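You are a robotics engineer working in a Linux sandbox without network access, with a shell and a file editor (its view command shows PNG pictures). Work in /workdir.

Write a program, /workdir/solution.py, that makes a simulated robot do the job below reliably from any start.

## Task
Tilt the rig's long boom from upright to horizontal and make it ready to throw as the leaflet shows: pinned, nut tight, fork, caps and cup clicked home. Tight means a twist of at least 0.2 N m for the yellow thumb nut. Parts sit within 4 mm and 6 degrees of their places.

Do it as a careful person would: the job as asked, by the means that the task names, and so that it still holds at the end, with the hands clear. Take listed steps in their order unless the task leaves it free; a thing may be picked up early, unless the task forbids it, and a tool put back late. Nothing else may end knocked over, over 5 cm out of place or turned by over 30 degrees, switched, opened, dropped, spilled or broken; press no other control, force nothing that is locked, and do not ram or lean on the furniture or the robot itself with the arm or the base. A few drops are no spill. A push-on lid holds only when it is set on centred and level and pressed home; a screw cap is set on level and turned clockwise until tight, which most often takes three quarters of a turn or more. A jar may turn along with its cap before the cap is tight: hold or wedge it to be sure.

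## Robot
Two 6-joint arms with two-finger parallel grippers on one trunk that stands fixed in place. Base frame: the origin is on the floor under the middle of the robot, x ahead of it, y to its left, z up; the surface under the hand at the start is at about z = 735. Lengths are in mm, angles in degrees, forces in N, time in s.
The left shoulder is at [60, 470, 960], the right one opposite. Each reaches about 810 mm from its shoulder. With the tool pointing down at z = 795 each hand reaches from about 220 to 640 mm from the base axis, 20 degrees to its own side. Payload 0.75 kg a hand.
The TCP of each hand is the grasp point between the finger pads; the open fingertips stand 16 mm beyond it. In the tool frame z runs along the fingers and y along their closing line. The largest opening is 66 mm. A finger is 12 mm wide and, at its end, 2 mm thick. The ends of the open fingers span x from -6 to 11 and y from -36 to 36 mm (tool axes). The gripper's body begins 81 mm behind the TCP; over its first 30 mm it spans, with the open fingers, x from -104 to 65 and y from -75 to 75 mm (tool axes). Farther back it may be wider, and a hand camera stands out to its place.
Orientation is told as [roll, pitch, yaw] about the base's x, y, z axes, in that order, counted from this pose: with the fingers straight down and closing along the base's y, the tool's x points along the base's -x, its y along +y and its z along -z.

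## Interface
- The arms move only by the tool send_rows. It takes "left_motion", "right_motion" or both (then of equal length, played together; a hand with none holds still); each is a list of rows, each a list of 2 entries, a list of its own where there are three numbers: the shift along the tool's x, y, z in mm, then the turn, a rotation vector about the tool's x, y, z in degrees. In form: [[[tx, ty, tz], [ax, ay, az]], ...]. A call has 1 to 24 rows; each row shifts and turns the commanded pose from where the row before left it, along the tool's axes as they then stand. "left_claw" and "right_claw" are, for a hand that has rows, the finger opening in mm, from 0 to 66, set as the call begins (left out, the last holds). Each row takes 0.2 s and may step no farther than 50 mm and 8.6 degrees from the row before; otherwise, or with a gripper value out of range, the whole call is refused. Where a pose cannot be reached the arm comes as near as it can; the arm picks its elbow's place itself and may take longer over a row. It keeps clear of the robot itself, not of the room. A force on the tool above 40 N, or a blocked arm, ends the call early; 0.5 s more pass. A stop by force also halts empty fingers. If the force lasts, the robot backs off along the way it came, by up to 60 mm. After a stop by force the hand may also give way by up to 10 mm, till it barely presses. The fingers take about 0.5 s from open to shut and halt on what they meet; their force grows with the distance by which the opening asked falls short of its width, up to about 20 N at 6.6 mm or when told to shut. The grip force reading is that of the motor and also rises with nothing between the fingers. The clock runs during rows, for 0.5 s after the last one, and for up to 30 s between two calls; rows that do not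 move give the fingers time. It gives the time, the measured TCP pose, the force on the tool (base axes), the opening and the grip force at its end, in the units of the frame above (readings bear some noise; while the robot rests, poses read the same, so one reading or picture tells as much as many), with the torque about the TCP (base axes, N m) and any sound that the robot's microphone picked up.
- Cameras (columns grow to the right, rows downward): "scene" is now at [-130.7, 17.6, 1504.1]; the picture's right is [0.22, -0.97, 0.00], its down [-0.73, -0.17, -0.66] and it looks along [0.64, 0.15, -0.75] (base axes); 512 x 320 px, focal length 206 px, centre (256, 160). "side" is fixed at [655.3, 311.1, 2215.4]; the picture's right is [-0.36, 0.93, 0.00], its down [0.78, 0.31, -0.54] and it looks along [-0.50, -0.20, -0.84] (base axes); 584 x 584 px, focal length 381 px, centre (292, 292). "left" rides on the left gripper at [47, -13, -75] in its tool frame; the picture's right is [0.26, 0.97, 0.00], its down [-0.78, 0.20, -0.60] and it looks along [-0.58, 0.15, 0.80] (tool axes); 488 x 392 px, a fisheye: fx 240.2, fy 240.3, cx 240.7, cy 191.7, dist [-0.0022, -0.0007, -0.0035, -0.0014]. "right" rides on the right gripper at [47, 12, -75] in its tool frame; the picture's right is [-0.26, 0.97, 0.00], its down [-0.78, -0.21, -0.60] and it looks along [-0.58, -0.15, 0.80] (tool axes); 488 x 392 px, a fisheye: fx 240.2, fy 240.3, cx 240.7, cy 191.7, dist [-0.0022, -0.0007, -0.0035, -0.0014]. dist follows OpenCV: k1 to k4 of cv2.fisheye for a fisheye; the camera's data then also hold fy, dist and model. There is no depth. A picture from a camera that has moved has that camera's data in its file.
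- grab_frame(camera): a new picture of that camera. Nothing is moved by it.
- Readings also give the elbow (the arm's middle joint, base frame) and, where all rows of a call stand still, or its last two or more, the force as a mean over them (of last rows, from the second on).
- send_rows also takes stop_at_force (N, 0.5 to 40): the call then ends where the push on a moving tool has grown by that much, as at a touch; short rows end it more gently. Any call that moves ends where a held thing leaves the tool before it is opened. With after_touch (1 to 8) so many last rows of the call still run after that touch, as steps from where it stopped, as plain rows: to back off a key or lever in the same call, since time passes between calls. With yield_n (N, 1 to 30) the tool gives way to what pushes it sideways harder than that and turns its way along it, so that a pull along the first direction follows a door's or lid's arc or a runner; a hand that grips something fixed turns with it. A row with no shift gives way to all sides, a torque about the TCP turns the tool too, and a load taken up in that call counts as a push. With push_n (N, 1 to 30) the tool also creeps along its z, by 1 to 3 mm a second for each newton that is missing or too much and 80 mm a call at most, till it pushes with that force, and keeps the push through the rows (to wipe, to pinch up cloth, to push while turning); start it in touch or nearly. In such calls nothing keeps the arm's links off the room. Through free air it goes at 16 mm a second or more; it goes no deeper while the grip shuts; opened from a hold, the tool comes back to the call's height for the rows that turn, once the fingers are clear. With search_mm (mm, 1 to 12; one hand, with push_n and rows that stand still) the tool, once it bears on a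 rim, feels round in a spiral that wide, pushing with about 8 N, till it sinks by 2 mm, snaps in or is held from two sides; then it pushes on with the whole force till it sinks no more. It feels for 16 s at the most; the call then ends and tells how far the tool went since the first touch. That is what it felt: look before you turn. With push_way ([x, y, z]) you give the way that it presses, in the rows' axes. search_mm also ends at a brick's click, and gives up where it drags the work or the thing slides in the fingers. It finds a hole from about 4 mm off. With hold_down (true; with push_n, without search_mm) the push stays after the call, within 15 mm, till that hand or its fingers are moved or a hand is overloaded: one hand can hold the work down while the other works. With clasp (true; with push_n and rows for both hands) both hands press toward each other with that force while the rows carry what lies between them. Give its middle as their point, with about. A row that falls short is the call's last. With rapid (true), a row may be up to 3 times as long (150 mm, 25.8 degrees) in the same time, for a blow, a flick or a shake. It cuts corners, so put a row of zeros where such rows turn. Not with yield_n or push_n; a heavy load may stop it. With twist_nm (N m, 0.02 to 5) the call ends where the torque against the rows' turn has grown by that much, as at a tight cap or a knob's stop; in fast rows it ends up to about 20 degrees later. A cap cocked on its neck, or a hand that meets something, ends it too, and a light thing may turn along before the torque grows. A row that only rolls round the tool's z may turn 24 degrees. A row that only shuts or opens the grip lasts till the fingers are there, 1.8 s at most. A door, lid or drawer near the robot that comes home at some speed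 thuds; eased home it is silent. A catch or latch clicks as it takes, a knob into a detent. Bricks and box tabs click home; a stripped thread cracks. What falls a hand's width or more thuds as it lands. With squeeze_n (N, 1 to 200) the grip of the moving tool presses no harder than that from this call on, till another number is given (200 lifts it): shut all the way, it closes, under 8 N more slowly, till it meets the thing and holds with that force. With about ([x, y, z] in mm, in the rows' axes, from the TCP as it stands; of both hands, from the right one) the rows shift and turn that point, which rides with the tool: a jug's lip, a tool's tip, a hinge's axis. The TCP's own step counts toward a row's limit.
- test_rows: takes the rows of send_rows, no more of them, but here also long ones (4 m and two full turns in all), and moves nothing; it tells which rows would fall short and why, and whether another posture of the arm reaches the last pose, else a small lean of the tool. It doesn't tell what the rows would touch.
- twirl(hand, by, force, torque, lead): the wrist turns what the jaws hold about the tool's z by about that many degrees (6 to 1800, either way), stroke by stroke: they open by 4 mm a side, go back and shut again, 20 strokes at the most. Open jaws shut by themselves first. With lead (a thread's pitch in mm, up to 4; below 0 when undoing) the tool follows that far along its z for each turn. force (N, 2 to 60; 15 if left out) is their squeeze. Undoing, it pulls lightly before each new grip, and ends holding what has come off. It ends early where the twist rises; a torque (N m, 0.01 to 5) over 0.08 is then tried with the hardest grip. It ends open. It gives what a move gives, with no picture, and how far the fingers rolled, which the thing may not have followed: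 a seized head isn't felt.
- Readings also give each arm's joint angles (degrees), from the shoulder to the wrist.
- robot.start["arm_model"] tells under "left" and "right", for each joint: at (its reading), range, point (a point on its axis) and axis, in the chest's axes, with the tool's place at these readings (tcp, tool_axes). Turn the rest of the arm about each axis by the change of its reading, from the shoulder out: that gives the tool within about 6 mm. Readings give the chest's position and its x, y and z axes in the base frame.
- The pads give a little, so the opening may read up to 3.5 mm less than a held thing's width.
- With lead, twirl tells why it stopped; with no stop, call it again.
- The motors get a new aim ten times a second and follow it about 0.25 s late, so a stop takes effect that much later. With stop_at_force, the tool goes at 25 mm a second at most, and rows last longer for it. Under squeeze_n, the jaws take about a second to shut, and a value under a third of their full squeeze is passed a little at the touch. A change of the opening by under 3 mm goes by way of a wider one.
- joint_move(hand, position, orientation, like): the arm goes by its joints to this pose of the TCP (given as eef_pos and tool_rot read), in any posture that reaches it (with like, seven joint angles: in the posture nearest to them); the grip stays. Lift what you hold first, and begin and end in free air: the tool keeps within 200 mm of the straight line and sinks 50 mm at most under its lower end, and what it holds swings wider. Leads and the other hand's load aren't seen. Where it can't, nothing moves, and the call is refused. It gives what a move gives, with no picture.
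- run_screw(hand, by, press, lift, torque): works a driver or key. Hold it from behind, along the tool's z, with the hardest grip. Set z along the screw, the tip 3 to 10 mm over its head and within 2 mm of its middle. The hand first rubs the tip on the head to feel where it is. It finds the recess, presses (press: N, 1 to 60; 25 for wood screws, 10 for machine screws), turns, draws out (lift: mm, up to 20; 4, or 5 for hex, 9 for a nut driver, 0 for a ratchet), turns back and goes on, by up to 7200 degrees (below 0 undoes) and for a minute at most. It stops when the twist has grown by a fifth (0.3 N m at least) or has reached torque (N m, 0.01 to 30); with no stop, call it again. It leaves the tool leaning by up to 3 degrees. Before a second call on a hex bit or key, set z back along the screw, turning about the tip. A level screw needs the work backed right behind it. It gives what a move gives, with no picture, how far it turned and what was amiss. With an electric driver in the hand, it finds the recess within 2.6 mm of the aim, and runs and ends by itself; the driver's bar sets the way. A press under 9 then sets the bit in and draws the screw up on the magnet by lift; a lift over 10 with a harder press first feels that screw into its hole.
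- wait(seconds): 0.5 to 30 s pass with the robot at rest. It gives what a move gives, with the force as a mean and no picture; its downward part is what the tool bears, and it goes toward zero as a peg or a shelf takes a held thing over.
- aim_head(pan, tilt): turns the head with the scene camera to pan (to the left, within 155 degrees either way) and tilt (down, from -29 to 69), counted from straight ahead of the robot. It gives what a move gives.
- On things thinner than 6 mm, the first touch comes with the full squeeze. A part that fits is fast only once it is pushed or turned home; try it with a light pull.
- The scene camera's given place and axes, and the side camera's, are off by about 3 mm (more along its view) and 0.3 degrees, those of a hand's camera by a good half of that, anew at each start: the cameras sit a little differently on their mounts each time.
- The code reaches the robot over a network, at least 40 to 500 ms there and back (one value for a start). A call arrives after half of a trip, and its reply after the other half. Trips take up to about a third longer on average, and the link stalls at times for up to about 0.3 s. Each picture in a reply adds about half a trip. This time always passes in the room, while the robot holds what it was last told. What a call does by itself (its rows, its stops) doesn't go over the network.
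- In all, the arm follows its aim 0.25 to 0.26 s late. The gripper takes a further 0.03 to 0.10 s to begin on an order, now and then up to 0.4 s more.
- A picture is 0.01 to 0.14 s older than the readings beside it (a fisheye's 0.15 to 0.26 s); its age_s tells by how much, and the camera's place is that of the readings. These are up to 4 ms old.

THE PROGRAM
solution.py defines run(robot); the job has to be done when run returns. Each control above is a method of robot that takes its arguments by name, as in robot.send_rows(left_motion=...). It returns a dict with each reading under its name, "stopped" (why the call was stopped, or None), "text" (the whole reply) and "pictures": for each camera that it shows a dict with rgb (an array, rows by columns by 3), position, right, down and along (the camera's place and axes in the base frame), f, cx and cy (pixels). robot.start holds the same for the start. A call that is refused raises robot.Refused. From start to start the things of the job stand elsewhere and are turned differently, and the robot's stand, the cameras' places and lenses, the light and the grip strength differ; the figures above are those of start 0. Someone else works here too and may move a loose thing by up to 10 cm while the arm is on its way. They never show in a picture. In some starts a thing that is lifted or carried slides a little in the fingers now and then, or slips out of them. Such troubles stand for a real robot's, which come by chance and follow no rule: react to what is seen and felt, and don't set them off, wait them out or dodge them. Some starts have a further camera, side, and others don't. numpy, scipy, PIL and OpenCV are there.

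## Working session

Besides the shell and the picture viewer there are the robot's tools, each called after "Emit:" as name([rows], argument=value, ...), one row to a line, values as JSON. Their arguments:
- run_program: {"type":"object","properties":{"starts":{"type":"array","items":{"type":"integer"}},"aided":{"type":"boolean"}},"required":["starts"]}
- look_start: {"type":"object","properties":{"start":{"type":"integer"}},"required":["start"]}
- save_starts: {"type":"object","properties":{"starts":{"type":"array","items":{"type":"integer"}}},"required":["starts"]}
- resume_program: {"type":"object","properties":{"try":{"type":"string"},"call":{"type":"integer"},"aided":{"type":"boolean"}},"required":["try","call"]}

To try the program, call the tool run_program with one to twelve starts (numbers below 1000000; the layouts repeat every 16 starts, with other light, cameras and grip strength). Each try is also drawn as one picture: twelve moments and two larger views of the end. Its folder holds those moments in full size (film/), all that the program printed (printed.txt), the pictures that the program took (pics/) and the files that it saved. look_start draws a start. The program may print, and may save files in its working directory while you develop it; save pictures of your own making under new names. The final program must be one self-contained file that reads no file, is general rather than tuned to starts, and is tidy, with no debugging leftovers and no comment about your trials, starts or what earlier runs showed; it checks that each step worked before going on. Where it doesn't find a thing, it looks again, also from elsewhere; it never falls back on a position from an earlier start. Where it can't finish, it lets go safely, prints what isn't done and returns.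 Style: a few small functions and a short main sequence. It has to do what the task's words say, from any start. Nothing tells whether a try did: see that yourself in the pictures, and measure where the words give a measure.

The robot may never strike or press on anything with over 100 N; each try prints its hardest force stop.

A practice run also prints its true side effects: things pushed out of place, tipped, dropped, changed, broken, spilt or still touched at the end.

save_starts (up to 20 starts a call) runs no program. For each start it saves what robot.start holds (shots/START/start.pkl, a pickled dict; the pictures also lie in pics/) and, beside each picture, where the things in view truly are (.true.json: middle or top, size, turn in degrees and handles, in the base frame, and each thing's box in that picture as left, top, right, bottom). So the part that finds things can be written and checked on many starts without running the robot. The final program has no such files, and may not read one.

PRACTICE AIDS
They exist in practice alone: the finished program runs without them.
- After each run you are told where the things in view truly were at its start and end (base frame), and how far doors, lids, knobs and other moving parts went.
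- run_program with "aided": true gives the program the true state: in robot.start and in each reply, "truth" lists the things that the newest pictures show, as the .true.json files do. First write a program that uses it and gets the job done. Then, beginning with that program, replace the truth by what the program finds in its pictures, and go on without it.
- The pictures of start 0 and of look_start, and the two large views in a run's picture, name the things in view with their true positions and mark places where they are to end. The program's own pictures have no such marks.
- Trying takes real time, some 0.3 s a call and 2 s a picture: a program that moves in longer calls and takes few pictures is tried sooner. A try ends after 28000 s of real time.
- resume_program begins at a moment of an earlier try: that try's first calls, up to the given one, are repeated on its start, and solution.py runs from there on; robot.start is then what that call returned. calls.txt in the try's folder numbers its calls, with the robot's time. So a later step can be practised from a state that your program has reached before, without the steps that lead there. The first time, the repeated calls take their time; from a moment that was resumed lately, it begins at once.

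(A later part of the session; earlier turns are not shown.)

Emit:
run_program(starts=[33,41,44,45,47,56,68,70,51,55,58,59])

```text
start 33: the program ran to its end; ended at 472 s after 213 calls; force stops 0; side effects: none; picture: runs/031_start33/film.png
truly, at the start (base frame, mm): trigger pin middle [451.0, -122.0, 744.0], turned 5.0 degrees; boom extension middle [326.0, -171.0, 744.0], turned -80.0 degrees; throwing ball middle [316.0, -439.0, 761.0], turned 59.0 degrees; counterweight disc middle [413.0, 73.0, 741.0], turned -61.0 degrees; counterweight disc middle [329.0, 50.0, 741.0], turned 159.0 degrees; counterweight disc middle [494.0, 285.0, 741.0], turned -101.0 degrees; fork post middle [478.0, -208.0, 790.0], turned 18.0 degrees; locking cap middle [425.0, 9.0, 742.0], turned 90.0 degrees; locking cap middle [400.0, -99.0, 742.0], turned -155.0 degrees; ball cup middle [422.0, 164.0, 747.0], turned 83.0 degrees; yellow thumb nut middle [313.0, 277.0, 742.0], turned 28.0 degrees; rig boom middle [509.0, 49.0, 875.0], turned to 55.0 degrees (shut -8.0, open 58.0)
truly, at the end (base frame, mm): trigger pin middle [502.0, -24.0, 845.0], turned -93.0 degrees; boom extension middle [374.0, -140.0, 744.0], turned -52.0 degrees; throwing ball middle [316.0, -439.0, 761.0], turned 59.0 degrees; counterweight disc middle [413.0, 73.0, 741.0], turned -61.0 degrees; counterweight disc middle [329.0, 50.0, 741.0], turned 159.0 degrees; counterweight disc middle [494.0, 285.0, 741.0], turned -101.0 degrees; fork post middle [509.0, -25.0, 801.0], turned -93.0 degrees; locking cap middle [425.0, 9.0, 742.0], turned 90.0 degrees; locking cap middle [400.0, -99.0, 742.0], turned -155.0 degrees; ball cup middle [422.0, 164.0, 747.0], turned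 83.0 degrees; yellow thumb nut middle [313.0, 277.0, 742.0], turned 28.0 degrees; headlamp middle [382.0, 579.0, 750.0], turned -80.0 degrees; red lead middle [353.0, -580.0, 738.0]; drive motor middle [451.0, 511.0, 752.0], turned -84.0 degrees; receiver block middle [378.0, 645.0, 746.0], turned -86.0 degrees; red plug middle [455.0, -528.0, 742.0], turned -90.0 degrees
truly, parts that move: rig boom turns from -8 (shut) to 58 (open) degrees: 55 at the start, -0.2 to 55.4 on the way, -0.1 at the end
Mishap: the extension has moved.
Mishap: the extension has moved.
Mishap: the extension has moved.
Mishap: the extension has moved.
Mishap: the extension has moved.
Mishap: the extension has moved.
Not done: fit the extension, fit the cap, fit the cap, fit the cup, fit the disc, fit the disc, fit the disc, fit the nut, tighten the nut, fit the ball.

start 41: the program ran to its end; ended at 2032 s after 944 calls; force stops 0; side effects: none; picture: runs/031_start41/film.png
truly, at the start (base frame, mm): trigger pin middle [473.0, -96.0, 744.0], turned -19.0 degrees; boom extension middle [321.0, -158.0, 744.0], turned -88.0 degrees; throwing ball middle [477.0, -294.0, 761.0], turned 163.0 degrees; counterweight disc middle [364.0, -30.0, 741.0], turned -79.0 degrees; counterweight disc middle [565.0, 347.0, 741.0], turned -72.0 degrees; counterweight disc middle [367.0, 199.0, 741.0], turned -73.0 degrees; fork post middle [506.0, -360.0, 790.0], turned 101.0 degrees; locking cap middle [458.0, 158.0, 742.0], turned 31.0 degrees; locking cap middle [429.0, -75.0, 742.0], turned -146.0 degrees; ball cup middle [369.0, 124.0, 747.0], turned 14.0 degrees; yellow thumb nut middle [281.0, 319.0, 742.0], turned -165.0 degrees; rig boom middle [509.0, 149.0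, 875.0], turned to 55.0 degrees (shut -8.0, open 58.0); red plug middle [455.0, -428.0, 742.0], turned -90.0 degrees; red lead middle [353.0, -480.0, 738.0]; boom leaflet middle [718.0, -55.0, 868.0], turned -72.0 degrees; red plug middle [455.0, -532.0, 742.0], turned -90.0 degrees
truly, at the end (base frame, mm): trigger pin middle [502.0, 75.0, 846.0], turned -90.0 degrees; boom extension middle [509.0, -41.0, 854.0], turned -90.0 degrees; throwing ball middle [508.0, -107.0, 897.0], turned -11.0 degrees; counterweight disc middle [510.0, 240.0, 873.0], turned -29.0 degrees; counterweight disc middle [509.0, 240.0, 861.0], turned -103.0 degrees; counterweight disc middle [509.0, 241.0, 849.0], turned -66.0 degrees; fork post middle [509.0, 75.0, 801.0], turned 90.0 degrees; locking cap middle [509.0, 27.0, 861.0], turned 162.0 degrees; ball cup middle [508.0, -108.0, 868.0], turned -12.0 degrees; yellow thumb nut middle [509.0, 241.0, 886.0], turned -151.0 degrees; red lead middle [353.0, -480.0, 738.0]; red plug middle [455.0, -532.0, 742.0], turned -90.0 degrees; drive motor middle [451.0, 611.0, 752.0], turned -84.0 degrees; red plug middle [455.0, -428.0, 742.0], turned -90.0 degrees; headlamp middle [382.0, 679.0, 750.0], turned -80.0 degrees; blue plug middle [457.0, -598.0, 742.0], turned -90.0 degrees
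truly, parts that move: rig boom turns from -8 (shut) to 58 (open) degrees: 55 at the start, -0.2 to 55 on the way, 1 at the end
Mishap: the extension has moved.
Mishap: the extension has moved.
Mishap: there is no room round the cap.
Mishap: there is no room round the cap.
Mishap: the cap has moved.
Mishap: there is no room round the disc.
The boom is ready to throw.

start 44: the program ran to its end; ended at 1479 s after 821 calls; force stops 0; side effects: none; picture: runs/031_start44/film.png
truly, at the start (base frame, mm): trigger pin middle [444.0, -22.0, 744.0], turned -5.0 degrees; boom extension middle [368.0, -137.0, 744.0], turned -117.0 degrees; throwing ball middle [611.0, -384.0, 761.0], turned -104.0 degrees; counterweight disc middle [335.0, 61.0, 741.0], turned 157.0 degrees; counterweight disc middle [318.0, 241.0, 741.0], turned -38.0 degrees; counterweight disc middle [403.0, 190.0, 741.0], turned 166.0 degrees; fork post middle [528.0, -287.0, 790.0], turned 28.0 degrees; locking cap middle [453.0, 115.0, 742.0], turned 163.0 degrees; locking cap middle [432.0, 51.0, 742.0], turned 143.0 degrees; ball cup middle [539.0, -206.0, 747.0], turned -103.0 degrees; yellow thumb nut middle [480.0, 256.0, 742.0], turned -169.0 degrees; rig boom middle [509.0, 49.0, 875.0], turned to 55.0 degrees (shut -8.0, open 58.0); red plug middle [455.0, -528.0, 742.0], turned -90.0 degrees
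truly, at the end (base frame, mm): trigger pin middle [501.0, -25.0, 846.0], turned -90.0 degrees; boom extension middle [508.0, -141.0, 854.0], turned -91.0 degrees; throwing ball middle [507.0, -206.0, 897.0], turned 136.0 degrees; counterweight disc middle [509.0, 140.0, 849.0], turned -152.0 degrees; counterweight disc middle [509.0, 141.0, 873.0], turned 35.0 degrees; counterweight disc middle [509.0, 141.0, 861.0], turned 176.0 degrees; fork post middle [509.0, -25.0, 801.0], turned 90.0 degrees; ball cup middle [507.0, -207.0, 868.0], turned -155.0 degrees; yellow thumb nut middle [509.0, 141.0, 886.0], turned -147.0 degrees; headlamp middle [382.0, 579.0, 750.0], turned -80.0 degrees; red lead middle [353.0, -580.0, 738.0]; drive motor middle [451.0, 511.0, 752.0], turned -84.0 degrees; receiver block middle [378.0, 645.0, 746.0], turned -86.0 degrees; red plug middle [455.0, -528.0, 742.0], turned -90.0 degrees; red plug middle [455.0, -632.0, 742.0], turned -90.0 degrees; green cargo ball middle [563.0, 478.0, 769.0], turned 90.0 degrees
truly, parts that move: rig boom turns from -8 (shut) to 58 (open) degrees: 55 at the start, -0.2 to 55.1 on the way, 1 at the end
The boom is ready to throw.

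start 45: the program ran to its end; ended at 1956 s after 893 calls; force stops 2, the hardest at 51 N; side effects: none; picture: runs/031_start45/film.png
truly, at the start (base frame, mm): trigger pin middle [344.0, -179.0, 744.0], turned -92.0 degrees; boom extension middle [256.0, -227.0, 744.0], turned 78.0 degrees; throwing ball middle [437.0, -80.0, 769.0], turned -86.0 degrees; counterweight disc middle [412.0, 228.0, 741.0], turned -47.0 degrees; counterweight disc middle [259.0, 46.0, 741.0], turned 86.0 degrees; counterweight disc middle [324.0, 136.0, 741.0], turned -134.0 degrees; fork post middle [441.0, -317.0, 790.0], turned 100.0 degrees; locking cap middle [388.0, 159.0, 742.0], turned -73.0 degrees; locking cap middle [524.0, -174.0, 742.0], turned -66.0 degrees; ball cup middle [444.0, -403.0, 747.0], turned 99.0 degrees; yellow thumb nut middle [497.0, 165.0, 742.0], turned -17.0 degrees; rig boom middle [459.0, 49.0, 875.0], turned to 55.0 degrees (shut -8.0, open 58.0); red plug middle [405.0, -528.0, 742.0], turned -90.0 degrees; boom leaflet middle [667.0, 4.0, 868.0], turned -94.0 degrees; red lead middle [303.0, -580.0, 738.0]; red plug middle [405.0, -632.0, 742.0], turned -90.0 degrees
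truly, at the end (base frame, mm): trigger pin middle [451.0, -25.0, 846.0], turned -89.0 degrees; boom extension middle [458.0, -141.0, 854.0], turned -91.0 degrees; throwing ball middle [457.0, -207.0, 896.0], turned 48.0 degrees; counterweight disc middle [460.0, 140.0, 861.0], turned -24.0 degrees; counterweight disc middle [459.0, 140.0, 873.0], turned 97.0 degrees; counterweight disc middle [459.0, 140.0, 849.0], turned -101.0 degrees; fork post middle [459.0, -25.0, 801.0], turned 91.0 degrees; locking cap middle [459.0, -72.0, 861.0], turned -48.0 degrees; ball cup middle [458.0, -207.0, 868.0], turned -13.0 degrees; yellow thumb nut middle [459.0, 141.0, 886.0], turned -59.0 degrees; headlamp middle [332.0, 579.0, 750.0], turned -80.0 degrees; red lead middle [303.0, -580.0, 738.0]; drive motor middle [401.0, 512.0, 752.0], turned -84.0 degrees; red plug middle [405.0, -528.0, 742.0], turned -90.0 degrees; receiver block middle [328.0, 645.0, 746.0], turned -86.0 degrees; red plug middle [405.0, -632.0, 742.0], turned -90.0 degrees
truly, parts that move: rig boom turns from -8 (shut) to 58 (open) degrees: 55 at the start, -0.2 to 55.3 on the way, 1 at the end
Mishap: the extension is not to be seen.
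Mishap: the disc has moved.
Mishap: the left arm does not reach.
Mishap: the left arm stopped: out of reach.
Mishap: the left arm stopped: stopped in row 22 (left hand): the force on the tool passed its limit at 51 N (the readings are from after the stop); the commanded pose is now the measured one.
Mishap: the left arm stopped: stopped in row 6 (left hand): the force on the tool passed its limit at 40 N (the readings are from after the stop); the commanded pose is now the measured one.
The boom is ready to throw.

start 47: the program ran to its end; ended at 1787 s after 844 calls; force stops 0; side effects: none; picture: runs/031_start47/film.png
truly, at the start (base frame, mm): trigger pin middle [547.0, -65.0, 744.0], turned -15.0 degrees; boom extension middle [340.0, -163.0, 744.0], turned -97.0 degrees; throwing ball middle [442.0, 92.0, 761.0], turned -165.0 degrees; counterweight disc middle [439.0, 337.0, 741.0], turned 141.0 degrees; counterweight disc middle [431.0, -5.0, 741.0], turned 172.0 degrees; counterweight disc middle [416.0, 192.0, 741.0], turned 179.0 degrees; fork post middle [549.0, -322.0, 790.0], turned -90.0 degrees; locking cap middle [278.0, 112.0, 742.0], turned -115.0 degrees; locking cap middle [364.0, 92.0, 742.0], turned -72.0 degrees; ball cup middle [466.0, -125.0, 747.0], turned -113.0 degrees; yellow thumb nut middle [340.0, 172.0, 742.0], turned 51.0 degrees; rig boom middle [509.0, 149.0, 875.0], turned to 55.0 degrees (shut -8.0, open 58.0); red plug middle [455.0, -428.0, 742.0], turned -90.0 degrees
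truly, at the end (base frame, mm): trigger pin middle [502.0, 75.0, 846.0], turned -89.0 degrees; boom extension middle [508.0, -41.0, 854.0], turned -91.0 degrees; throwing ball middle [507.0, -107.0, 896.0], turned -122.0 degrees; counterweight disc middle [510.0, 240.0, 849.0], turned 179.0 degrees; counterweight disc middle [509.0, 240.0, 873.0], turned -128.0 degrees; counterweight disc middle [508.0, 241.0, 861.0], turned 69.0 degrees; fork post middle [509.0, 75.0, 801.0], turned -89.0 degrees; ball cup middle [507.0, -107.0, 867.0], turned -99.0 degrees; yellow thumb nut middle [509.0, 241.0, 886.0], turned 16.0 degrees; red lead middle [353.0, -480.0, 738.0]; red plug middle [455.0, -532.0, 742.0], turned -90.0 degrees; drive motor middle [451.0, 612.0, 752.0], turned -84.0 degrees; headlamp middle [382.0, 679.0, 750.0], turned -80.0 degrees; red plug middle [455.0, -428.0, 742.0], turned -90.0 degrees; blue plug middle [457.0, -598.0, 742.0], turned -90.0 degrees; receiver block middle [378.0, 745.0, 746.0], turned -86.0 degrees
truly, parts that move: rig boom turns from -8 (shut) to 58 (open) degrees: 55 at the start, -0.2 to 55 on the way, 1 at the end
The boom is ready to throw.

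start 56: the program ran to its end; ended at 1558 s after 836 calls; force stops 0; side effects: none; picture: runs/031_start56/film.png
truly, at the start (base frame, mm): trigger pin middle [458.0, -335.0, 744.0], turned 71.0 degrees; boom extension middle [273.0, -196.0, 744.0], turned -94.0 degrees; throwing ball middle [408.0, -225.0, 761.0], turned 49.0 degrees; counterweight disc middle [388.0, 149.0, 741.0], turned 31.0 degrees; counterweight disc middle [382.0, 25.0, 741.0], turned 131.0 degrees; counterweight disc middle [553.0, 330.0, 741.0], turned 122.0 degrees; fork post middle [381.0, -54.0, 790.0], turned 143.0 degrees; locking cap middle [380.0, 310.0, 742.0], turned -48.0 degrees; ball cup middle [284.0, 72.0, 747.0], turned -129.0 degrees; yellow thumb nut middle [407.0, 360.0, 742.0], turned 38.0 degrees; rig boom middle [459.0, 99.0, 875.0], turned to 55.0 degrees (shut -8.0, open 58.0); boom leaflet middle [706.0, 38.0, 868.0], turned -103.0 degrees
truly, at the end (base frame, mm): trigger pin middle [452.0, 25.0, 846.0], turned -90.0 degrees; boom extension middle [458.0, -91.0, 854.0], turned -91.0 degrees; throwing ball middle [456.0, -157.0, 896.0], turned 70.0 degrees; counterweight disc middle [459.0, 191.0, 873.0], turned 80.0 degrees; counterweight disc middle [459.0, 191.0, 861.0], turned 135.0 degrees; counterweight disc middle [458.0, 190.0, 849.0], turned 122.0 degrees; fork post middle [459.0, 25.0, 801.0], turned -89.0 degrees; locking cap middle [459.0, -58.0, 861.0], turned 45.0 degrees; locking cap middle [459.0, -22.0, 861.0], turned -4.0 degrees; ball cup middle [457.0, -157.0, 868.0], turned 122.0 degrees; yellow thumb nut middle [459.0, 191.0, 886.0], turned 93.0 degrees; red lead middle [303.0, -530.0, 738.0]; drive motor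 middle [401.0, 562.0, 752.0], turned -84.0 degrees; headlamp middle [332.0, 629.0, 750.0], turned -80.0 degrees; red plug middle [405.0, -478.0, 742.0], turned -90.0 degrees; red plug middle [405.0, -582.0, 742.0], turned -90.0 degrees
truly, parts that move: rig boom turns from -8 (shut) to 58 (open) degrees: 55 at the start, -0.2 to 55 on the way, 1 at the end
Mishap: the disc is not where it was.
The boom is ready to throw.

start 68: the program ran to its end; ended at 1894 s after 1043 calls; force stops 0; side effects: none; picture: runs/031_start68/film.png
truly, at the start (base frame, mm): trigger pin middle [409.0, -181.0, 744.0], turned -161.0 degrees; boom extension middle [298.0, -64.0, 744.0], turned 69.0 degrees; throwing ball middle [463.0, -412.0, 761.0], turned 90.0 degrees; counterweight disc middle [253.0, 82.0, 741.0], turned 77.0 degrees; counterweight disc middle [404.0, 321.0, 741.0], turned 114.0 degrees; counterweight disc middle [282.0, 302.0, 741.0], turned 59.0 degrees; fork post middle [535.0, -122.0, 790.0], turned -121.0 degrees; locking cap middle [266.0, 173.0, 742.0], turned -64.0 degrees; locking cap middle [402.0, -25.0, 742.0], turned -158.0 degrees; ball cup middle [339.0, 96.0, 747.0], turned 114.0 degrees; yellow thumb nut middle [366.0, 164.0, 742.0], turned -179.0 degrees; rig boom middle [459.0, 99.0, 875.0], turned to 55.0 degrees (shut -8.0, open 58.0)
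truly, at the end (base frame, mm): trigger pin middle [452.0, 25.0, 846.0], turned -90.0 degrees; boom extension middle [458.0, -91.0, 854.0], turned -91.0 degrees; throwing ball middle [456.0, -157.0, 897.0], turned -71.0 degrees; counterweight disc middle [458.0, 191.0, 873.0], turned 140.0 degrees; counterweight disc middle [459.0, 190.0, 849.0], turned 151.0 degrees; counterweight disc middle [459.0, 191.0, 861.0], turned 110.0 degrees; fork post middle [459.0, 25.0, 801.0], turned -90.0 degrees; locking cap middle [459.0, -58.0, 861.0], turned -4.0 degrees; ball cup middle [457.0, -157.0, 868.0], turned 161.0 degrees; yellow thumb nut middle [459.0, 191.0, 886.0], turned -64.0 degrees; red lead middle [303.0, -530.0, 738.0]; drive motor middle [401.0, 562.0, 752.0], turned -84.0 degrees; headlamp middle [332.0, 629.0, 750.0], turned -80.0 degrees; red plug middle [405.0, -478.0, 742.0], turned -90.0 degrees; red plug middle [405.0, -582.0, 742.0], turned -90.0 degrees; receiver block middle [328.0, 695.0, 746.0], turned -86.0 degrees
truly, parts that move: rig boom turns from -8 (shut) to 58 (open) degrees: 55 at the start, -0.3 to 55 on the way, 1 at the end
Mishap: the pin has moved.
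Mishap: the ball is not where it was.
Not done: hear every part click home.

start 70: the program ran to its end; ended at 1644 s after 945 calls; force stops 0; side effects: none; picture: runs/031_start70/film.png
truly, at the start (base frame, mm): trigger pin middle [458.0, -155.0, 744.0], turned 173.0 degrees; boom extension middle [316.0, -178.0, 744.0], turned -69.0 degrees; throwing ball middle [542.0, -76.0, 769.0], turned 110.0 degrees; counterweight disc middle [326.0, -23.0, 741.0], turned -3.0 degrees; counterweight disc middle [420.0, 152.0, 741.0], turned -25.0 degrees; counterweight disc middle [358.0, 311.0, 741.0], turned 112.0 degrees; fork post middle [412.0, 6.0, 790.0], turned 45.0 degrees; locking cap middle [323.0, -290.0, 742.0], turned 66.0 degrees; locking cap middle [592.0, 296.0, 742.0], turned -178.0 degrees; ball cup middle [306.0, 62.0, 747.0], turned 153.0 degrees; yellow thumb nut middle [400.0, 225.0, 742.0], turned -59.0 degrees; rig boom middle [509.0, 49.0, 875.0], turned to 55.0 degrees (shut -8.0, open 58.0); drive motor middle [451.0, 512.0, 752.0], turned -84.0 degrees; green cargo ball middle [563.0, 478.0, 769.0], turned 90.0 degrees
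truly, at the end (base frame, mm): trigger pin middle [502.0, -25.0, 846.0], turned -89.0 degrees; boom extension middle [508.0, -141.0, 854.0], turned -91.0 degrees; throwing ball middle [506.0, -206.0, 897.0], turned -128.0 degrees; counterweight disc middle [508.0, 140.0, 849.0], turned 37.0 degrees; counterweight disc middle [508.0, 141.0, 873.0], turned -150.0 degrees; counterweight disc middle [508.0, 140.0, 861.0], turned 179.0 degrees; fork post middle [509.0, -25.0, 801.0], turned 91.0 degrees; ball cup middle [507.0, -207.0, 868.0], turned 104.0 degrees; yellow thumb nut middle [509.0, 141.0, 886.0], turned -60.0 degrees; headlamp middle [382.0, 579.0, 750.0], turned -80.0 degrees; red lead middle [353.0, -580.0, 738.0]; drive motor middle [451.0, 512.0, 752.0], turned -84.0 degrees; receiver block middle [378.0, 645.0, 746.0], turned -86.0 degrees; red plug middle [455.0, -528.0, 742.0], turned -90.0 degrees; red plug middle [455.0, -632.0, 742.0], turned -90.0 degrees; green cargo ball middle [563.0, 478.0, 769.0], turned 90.0 degrees
truly, parts that move: rig boom turns from -8 (shut) to 58 (open) degrees: 55 at the start, -0.4 to 55 on the way, 1 at the end
The boom is ready to throw.

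start 51: the program ran to its end; ended at 1748 s after 922 calls; force stops 0; side effects: none; picture: runs/031_start51/film.png
truly, at the start (base frame, mm): trigger pin middle [308.0, -15.0, 744.0], turned -88.0 degrees; boom extension middle [290.0, -155.0, 744.0], turned -101.0 degrees; throwing ball middle [324.0, 151.0, 761.0], turned -171.0 degrees; counterweight disc middle [368.0, 51.0, 741.0], turned 36.0 degrees; counterweight disc middle [298.0, 334.0, 741.0], turned -163.0 degrees; counterweight disc middle [433.0, 366.0, 741.0], turned -53.0 degrees; fork post middle [363.0, -31.0, 790.0], turned 3.0 degrees; locking cap middle [402.0, 291.0, 742.0], turned 43.0 degrees; locking cap middle [440.0, 26.0, 742.0], turned -25.0 degrees; ball cup middle [388.0, -324.0, 747.0], turned 167.0 degrees; yellow thumb nut middle [526.0, 233.0, 742.0], turned 151.0 degrees; rig boom middle [459.0, 199.0, 875.0], turned to 55.0 degrees (shut -8.0, open 58.0); boom leaflet middle [681.0, 205.0, 868.0], turned -86.0 degrees
truly, at the end (base frame, mm): trigger pin middle [452.0, 125.0, 846.0], turned -90.0 degrees; boom extension middle [458.0, 9.0, 854.0], turned -91.0 degrees; throwing ball middle [456.0, -57.0, 896.0], turned 99.0 degrees; counterweight disc middle [460.0, 291.0, 873.0], turned -31.0 degrees; counterweight disc middle [459.0, 291.0, 849.0], turned -125.0 degrees; counterweight disc middle [458.0, 291.0, 861.0], turned -45.0 degrees; fork post middle [459.0, 125.0, 801.0], turned 90.0 degrees; locking cap middle [459.0, 78.0, 861.0], turned -61.0 degrees; ball cup middle [456.0, -57.0, 868.0], turned -16.0 degrees; yellow thumb nut middle [459.0, 291.0, 886.0], turned 94.0 degrees; red lead middle [303.0, -430.0, 738.0]; red plug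 middle [405.0, -482.0, 742.0], turned -90.0 degrees; blue plug middle [407.0, -548.0, 742.0], turned -90.0 degrees; red plug middle [405.0, -378.0, 742.0], turned -90.0 degrees; drive motor middle [401.0, 662.0, 752.0], turned -84.0 degrees; headlamp middle [332.0, 729.0, 750.0], turned -80.0 degrees
truly, parts that move: rig boom turns from -8 (shut) to 58 (open) degrees: 55 at the start, -0.2 to 55 on the way, 1 at the end
Mishap: the extension has moved.
Mishap: the extension has moved.
Mishap: the nut is not on the rig.
The boom is ready to throw.

start 55: the program ran to its end; ended at 1830 s after 934 calls; force stops 1, the hardest at 40 N; side effects: none; picture: runs/031_start55/film.png
truly, at the start (base frame, mm): trigger pin middle [448.0, -56.0, 744.0], turned -130.0 degrees; boom extension middle [316.0, -229.0, 744.0], turned -115.0 degrees; throwing ball middle [562.0, -186.0, 761.0], turned -49.0 degrees; counterweight disc middle [303.0, 254.0, 741.0], turned -173.0 degrees; counterweight disc middle [341.0, -35.0, 741.0], turned -153.0 degrees; counterweight disc middle [366.0, 361.0, 741.0], turned 59.0 degrees; fork post middle [542.0, -118.0, 790.0], turned 61.0 degrees; locking cap middle [439.0, 231.0, 742.0], turned 62.0 degrees; locking cap middle [278.0, 63.0, 742.0], turned 97.0 degrees; ball cup middle [556.0, -354.0, 747.0], turned 173.0 degrees; yellow thumb nut middle [417.0, 172.0, 742.0], turned 167.0 degrees; rig boom middle [509.0, 99.0, 875.0], turned to 55.0 degrees (shut -8.0, open 58.0)
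truly, at the end (base frame, mm): trigger pin middle [500.0, 25.0, 846.0], turned -89.0 degrees; boom extension middle [508.0, -91.0, 854.0], turned -91.0 degrees; throwing ball middle [507.0, -157.0, 896.0], turned -94.0 degrees; counterweight disc middle [510.0, 191.0, 861.0], turned -115.0 degrees; counterweight disc middle [510.0, 190.0, 849.0], turned -149.0 degrees; counterweight disc middle [509.0, 191.0, 873.0], turned 119.0 degrees; fork post middle [509.0, 25.0, 801.0], turned 92.0 degrees; locking cap middle [509.0, -22.0, 861.0], turned 103.0 degrees; ball cup middle [508.0, -157.0, 868.0], turned -39.0 degrees; yellow thumb nut middle [509.0, 191.0, 886.0], turned -52.0 degrees; red lead middle [353.0, -530.0, 738.0]; headlamp middle [382.0, 629.0, 750.0], turned -80.0 degrees; drive motor middle [451.0, 562.0, 752.0], turned -84.0 degrees; red plug middle [455.0, -478.0, 742.0], turned -90.0 degrees; red plug middle [455.0, -582.0, 742.0], turned -90.0 degrees; receiver block middle [378.0, 695.0, 746.0], turned -86.0 degrees
truly, parts that move: rig boom turns from -8 (shut) to 58 (open) degrees: 55 at the start, -0.2 to 55.1 on the way, 1 at the end
Mishap: the cap was hemmed in.
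Mishap: the left arm stopped: stopped in row 7 (left hand): the held thing left the tool; the commanded pose is now the measured one.
The boom is ready to throw.

start 58: the program ran to its end; ended at 1632 s after 912 calls; force stops 0; side effects: none; picture: runs/031_start58/film.png
truly, at the start (base frame, mm): trigger pin middle [375.0, 228.0, 744.0], turned 12.0 degrees; boom extension middle [354.0, -8.0, 744.0], turned 95.0 degrees; throwing ball middle [532.0, -91.0, 761.0], turned -166.0 degrees; counterweight disc middle [466.0, 225.0, 741.0], turned -112.0 degrees; counterweight disc middle [466.0, 376.0, 741.0], turned -40.0 degrees; counterweight disc middle [492.0, 135.0, 741.0], turned 95.0 degrees; fork post middle [349.0, -259.0, 744.0], turned -59.0 degrees; locking cap middle [607.0, -32.0, 742.0], turned -78.0 degrees; ball cup middle [431.0, -37.0, 747.0], turned 39.0 degrees; yellow thumb nut middle [537.0, 335.0, 742.0], turned -175.0 degrees; rig boom middle [559.0, 149.0, 875.0], turned to 55.0 degrees (shut -8.0, open 58.0); drive motor middle [501.0, 612.0, 752.0], turned -84.0 degrees; green cargo ball middle [613.0, 578.0, 769.0], turned 90.0 degrees; rack post middle [683.0, 591.0, 833.0], turned -90.0 degrees; headlamp middle [432.0, 679.0, 750.0], turned -80.0 degrees
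truly, at the end (base frame, mm): trigger pin middle [552.0, 75.0, 846.0], turned -91.0 degrees; boom extension middle [558.0, -41.0, 854.0], turned -91.0 degrees; throwing ball middle [557.0, -107.0, 896.0], turned 100.0 degrees; counterweight disc middle [558.0, 240.0, 861.0], turned 134.0 degrees; counterweight disc middle [559.0, 241.0, 849.0], turned 47.0 degrees; counterweight disc middle [559.0, 241.0, 873.0], turned 5.0 degrees; fork post middle [559.0, 75.0, 801.0], turned -90.0 degrees; ball cup middle [557.0, -107.0, 868.0], turned 132.0 degrees; yellow thumb nut middle [559.0, 241.0, 886.0], turned -148.0 degrees; red lead middle [403.0, -480.0, 738.0]; headlamp middle [432.0, 679.0, 750.0], turned -80.0 degrees; drive motor middle [501.0, 612.0, 752.0], turned -84.0 degrees; red plug middle [505.0, -532.0, 742.0], turned -90.0 degrees; red plug middle [505.0, -428.0, 742.0], turned -90.0 degrees; blue plug middle [507.0, -598.0, 742.0], turned -90.0 degrees; receiver block middle [428.0, 745.0, 746.0], turned -86.0 degrees
truly, parts that move: rig boom turns from -8 (shut) to 58 (open) degrees: 55 at the start, -0.3 to 55 on the way, 1 at the end
Mishap: the cap was hemmed in.
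Mishap: the fork has moved.
The boom is ready to throw.

start 59: the program ran to its end; ended at 1956 s after 947 calls; force stops 1, the hardest at 52 N; side effects: none; picture: runs/031_start59/film.png
truly, at the start (base frame, mm): trigger pin middle [462.0, 321.0, 744.0], turned -77.0 degrees; boom extension middle [503.0, -49.0, 744.0], turned 114.0 degrees; throwing ball middle [339.0, -49.0, 761.0], turned 36.0 degrees; counterweight disc middle [402.0, 90.0, 741.0], turned -77.0 degrees; counterweight disc middle [316.0, 325.0, 741.0], turned 118.0 degrees; counterweight disc middle [366.0, 461.0, 741.0], turned 82.0 degrees; fork post middle [408.0, -1.0, 790.0], turned -57.0 degrees; locking cap middle [332.0, 217.0, 742.0], turned 146.0 degrees; locking cap middle [533.0, 379.0, 742.0], turned -171.0 degrees; ball cup middle [428.0, 182.0, 747.0], turned -26.0 degrees; yellow thumb nut middle [440.0, 251.0, 742.0], turned 131.0 degrees; rig boom middle [509.0, 199.0, 875.0], turned to 55.0 degrees (shut -8.0, open 58.0); green cargo ball middle [563.0, 628.0, 769.0], turned 90.0 degrees; rack post middle [633.0, 641.0, 833.0], turned -90.0 degrees; drive motor middle [451.0, 661.0, 752.0], turned -84.0 degrees; boom leaflet middle [705.0, 170.0, 868.0], turned -100.0 degrees
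truly, at the end (base frame, mm): trigger pin middle [502.0, 125.0, 846.0], turned -92.0 degrees; boom extension middle [508.0, 9.0, 854.0], turned -91.0 degrees; throwing ball middle [508.0, -57.0, 896.0], turned -50.0 degrees; counterweight disc middle [510.0, 290.0, 861.0], turned -152.0 degrees; counterweight disc middle [509.0, 291.0, 849.0], turned 163.0 degrees; counterweight disc middle [509.0, 291.0, 873.0], turned -179.0 degrees; fork post middle [509.0, 125.0, 801.0], turned 88.0 degrees; locking cap middle [509.0, 77.0, 861.0], turned -132.0 degrees; ball cup middle [508.0, -57.0, 868.0], turned -89.0 degrees; yellow thumb nut middle [509.0, 291.0, 886.0], turned -68.0 degrees; red lead middle [353.0, -430.0, 738.0]; red plug middle [455.0, -482.0, 742.0], turned -90.0 degrees; blue plug middle [457.0, -548.0, 742.0], turned -90.0 degrees; drive motor middle [451.0, 661.0, 752.0], turned -84.0 degrees; headlamp middle [382.0, 729.0, 750.0], turned -80.0 degrees; green cargo ball middle [563.0, 628.0, 769.0], turned 90.0 degrees
truly, parts that move: rig boom turns from -8 (shut) to 58 (open) degrees: 55 at the start, -0.2 to 55 on the way, 1 at the end
Mishap: the left arm stopped: stopped in row 1 (left hand): the force on the tool passed its limit at 52 N (the readings are from after the stop); the commanded pose is now the measured one.
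Mishap: the cap has moved.
The boom is ready to throw.
```

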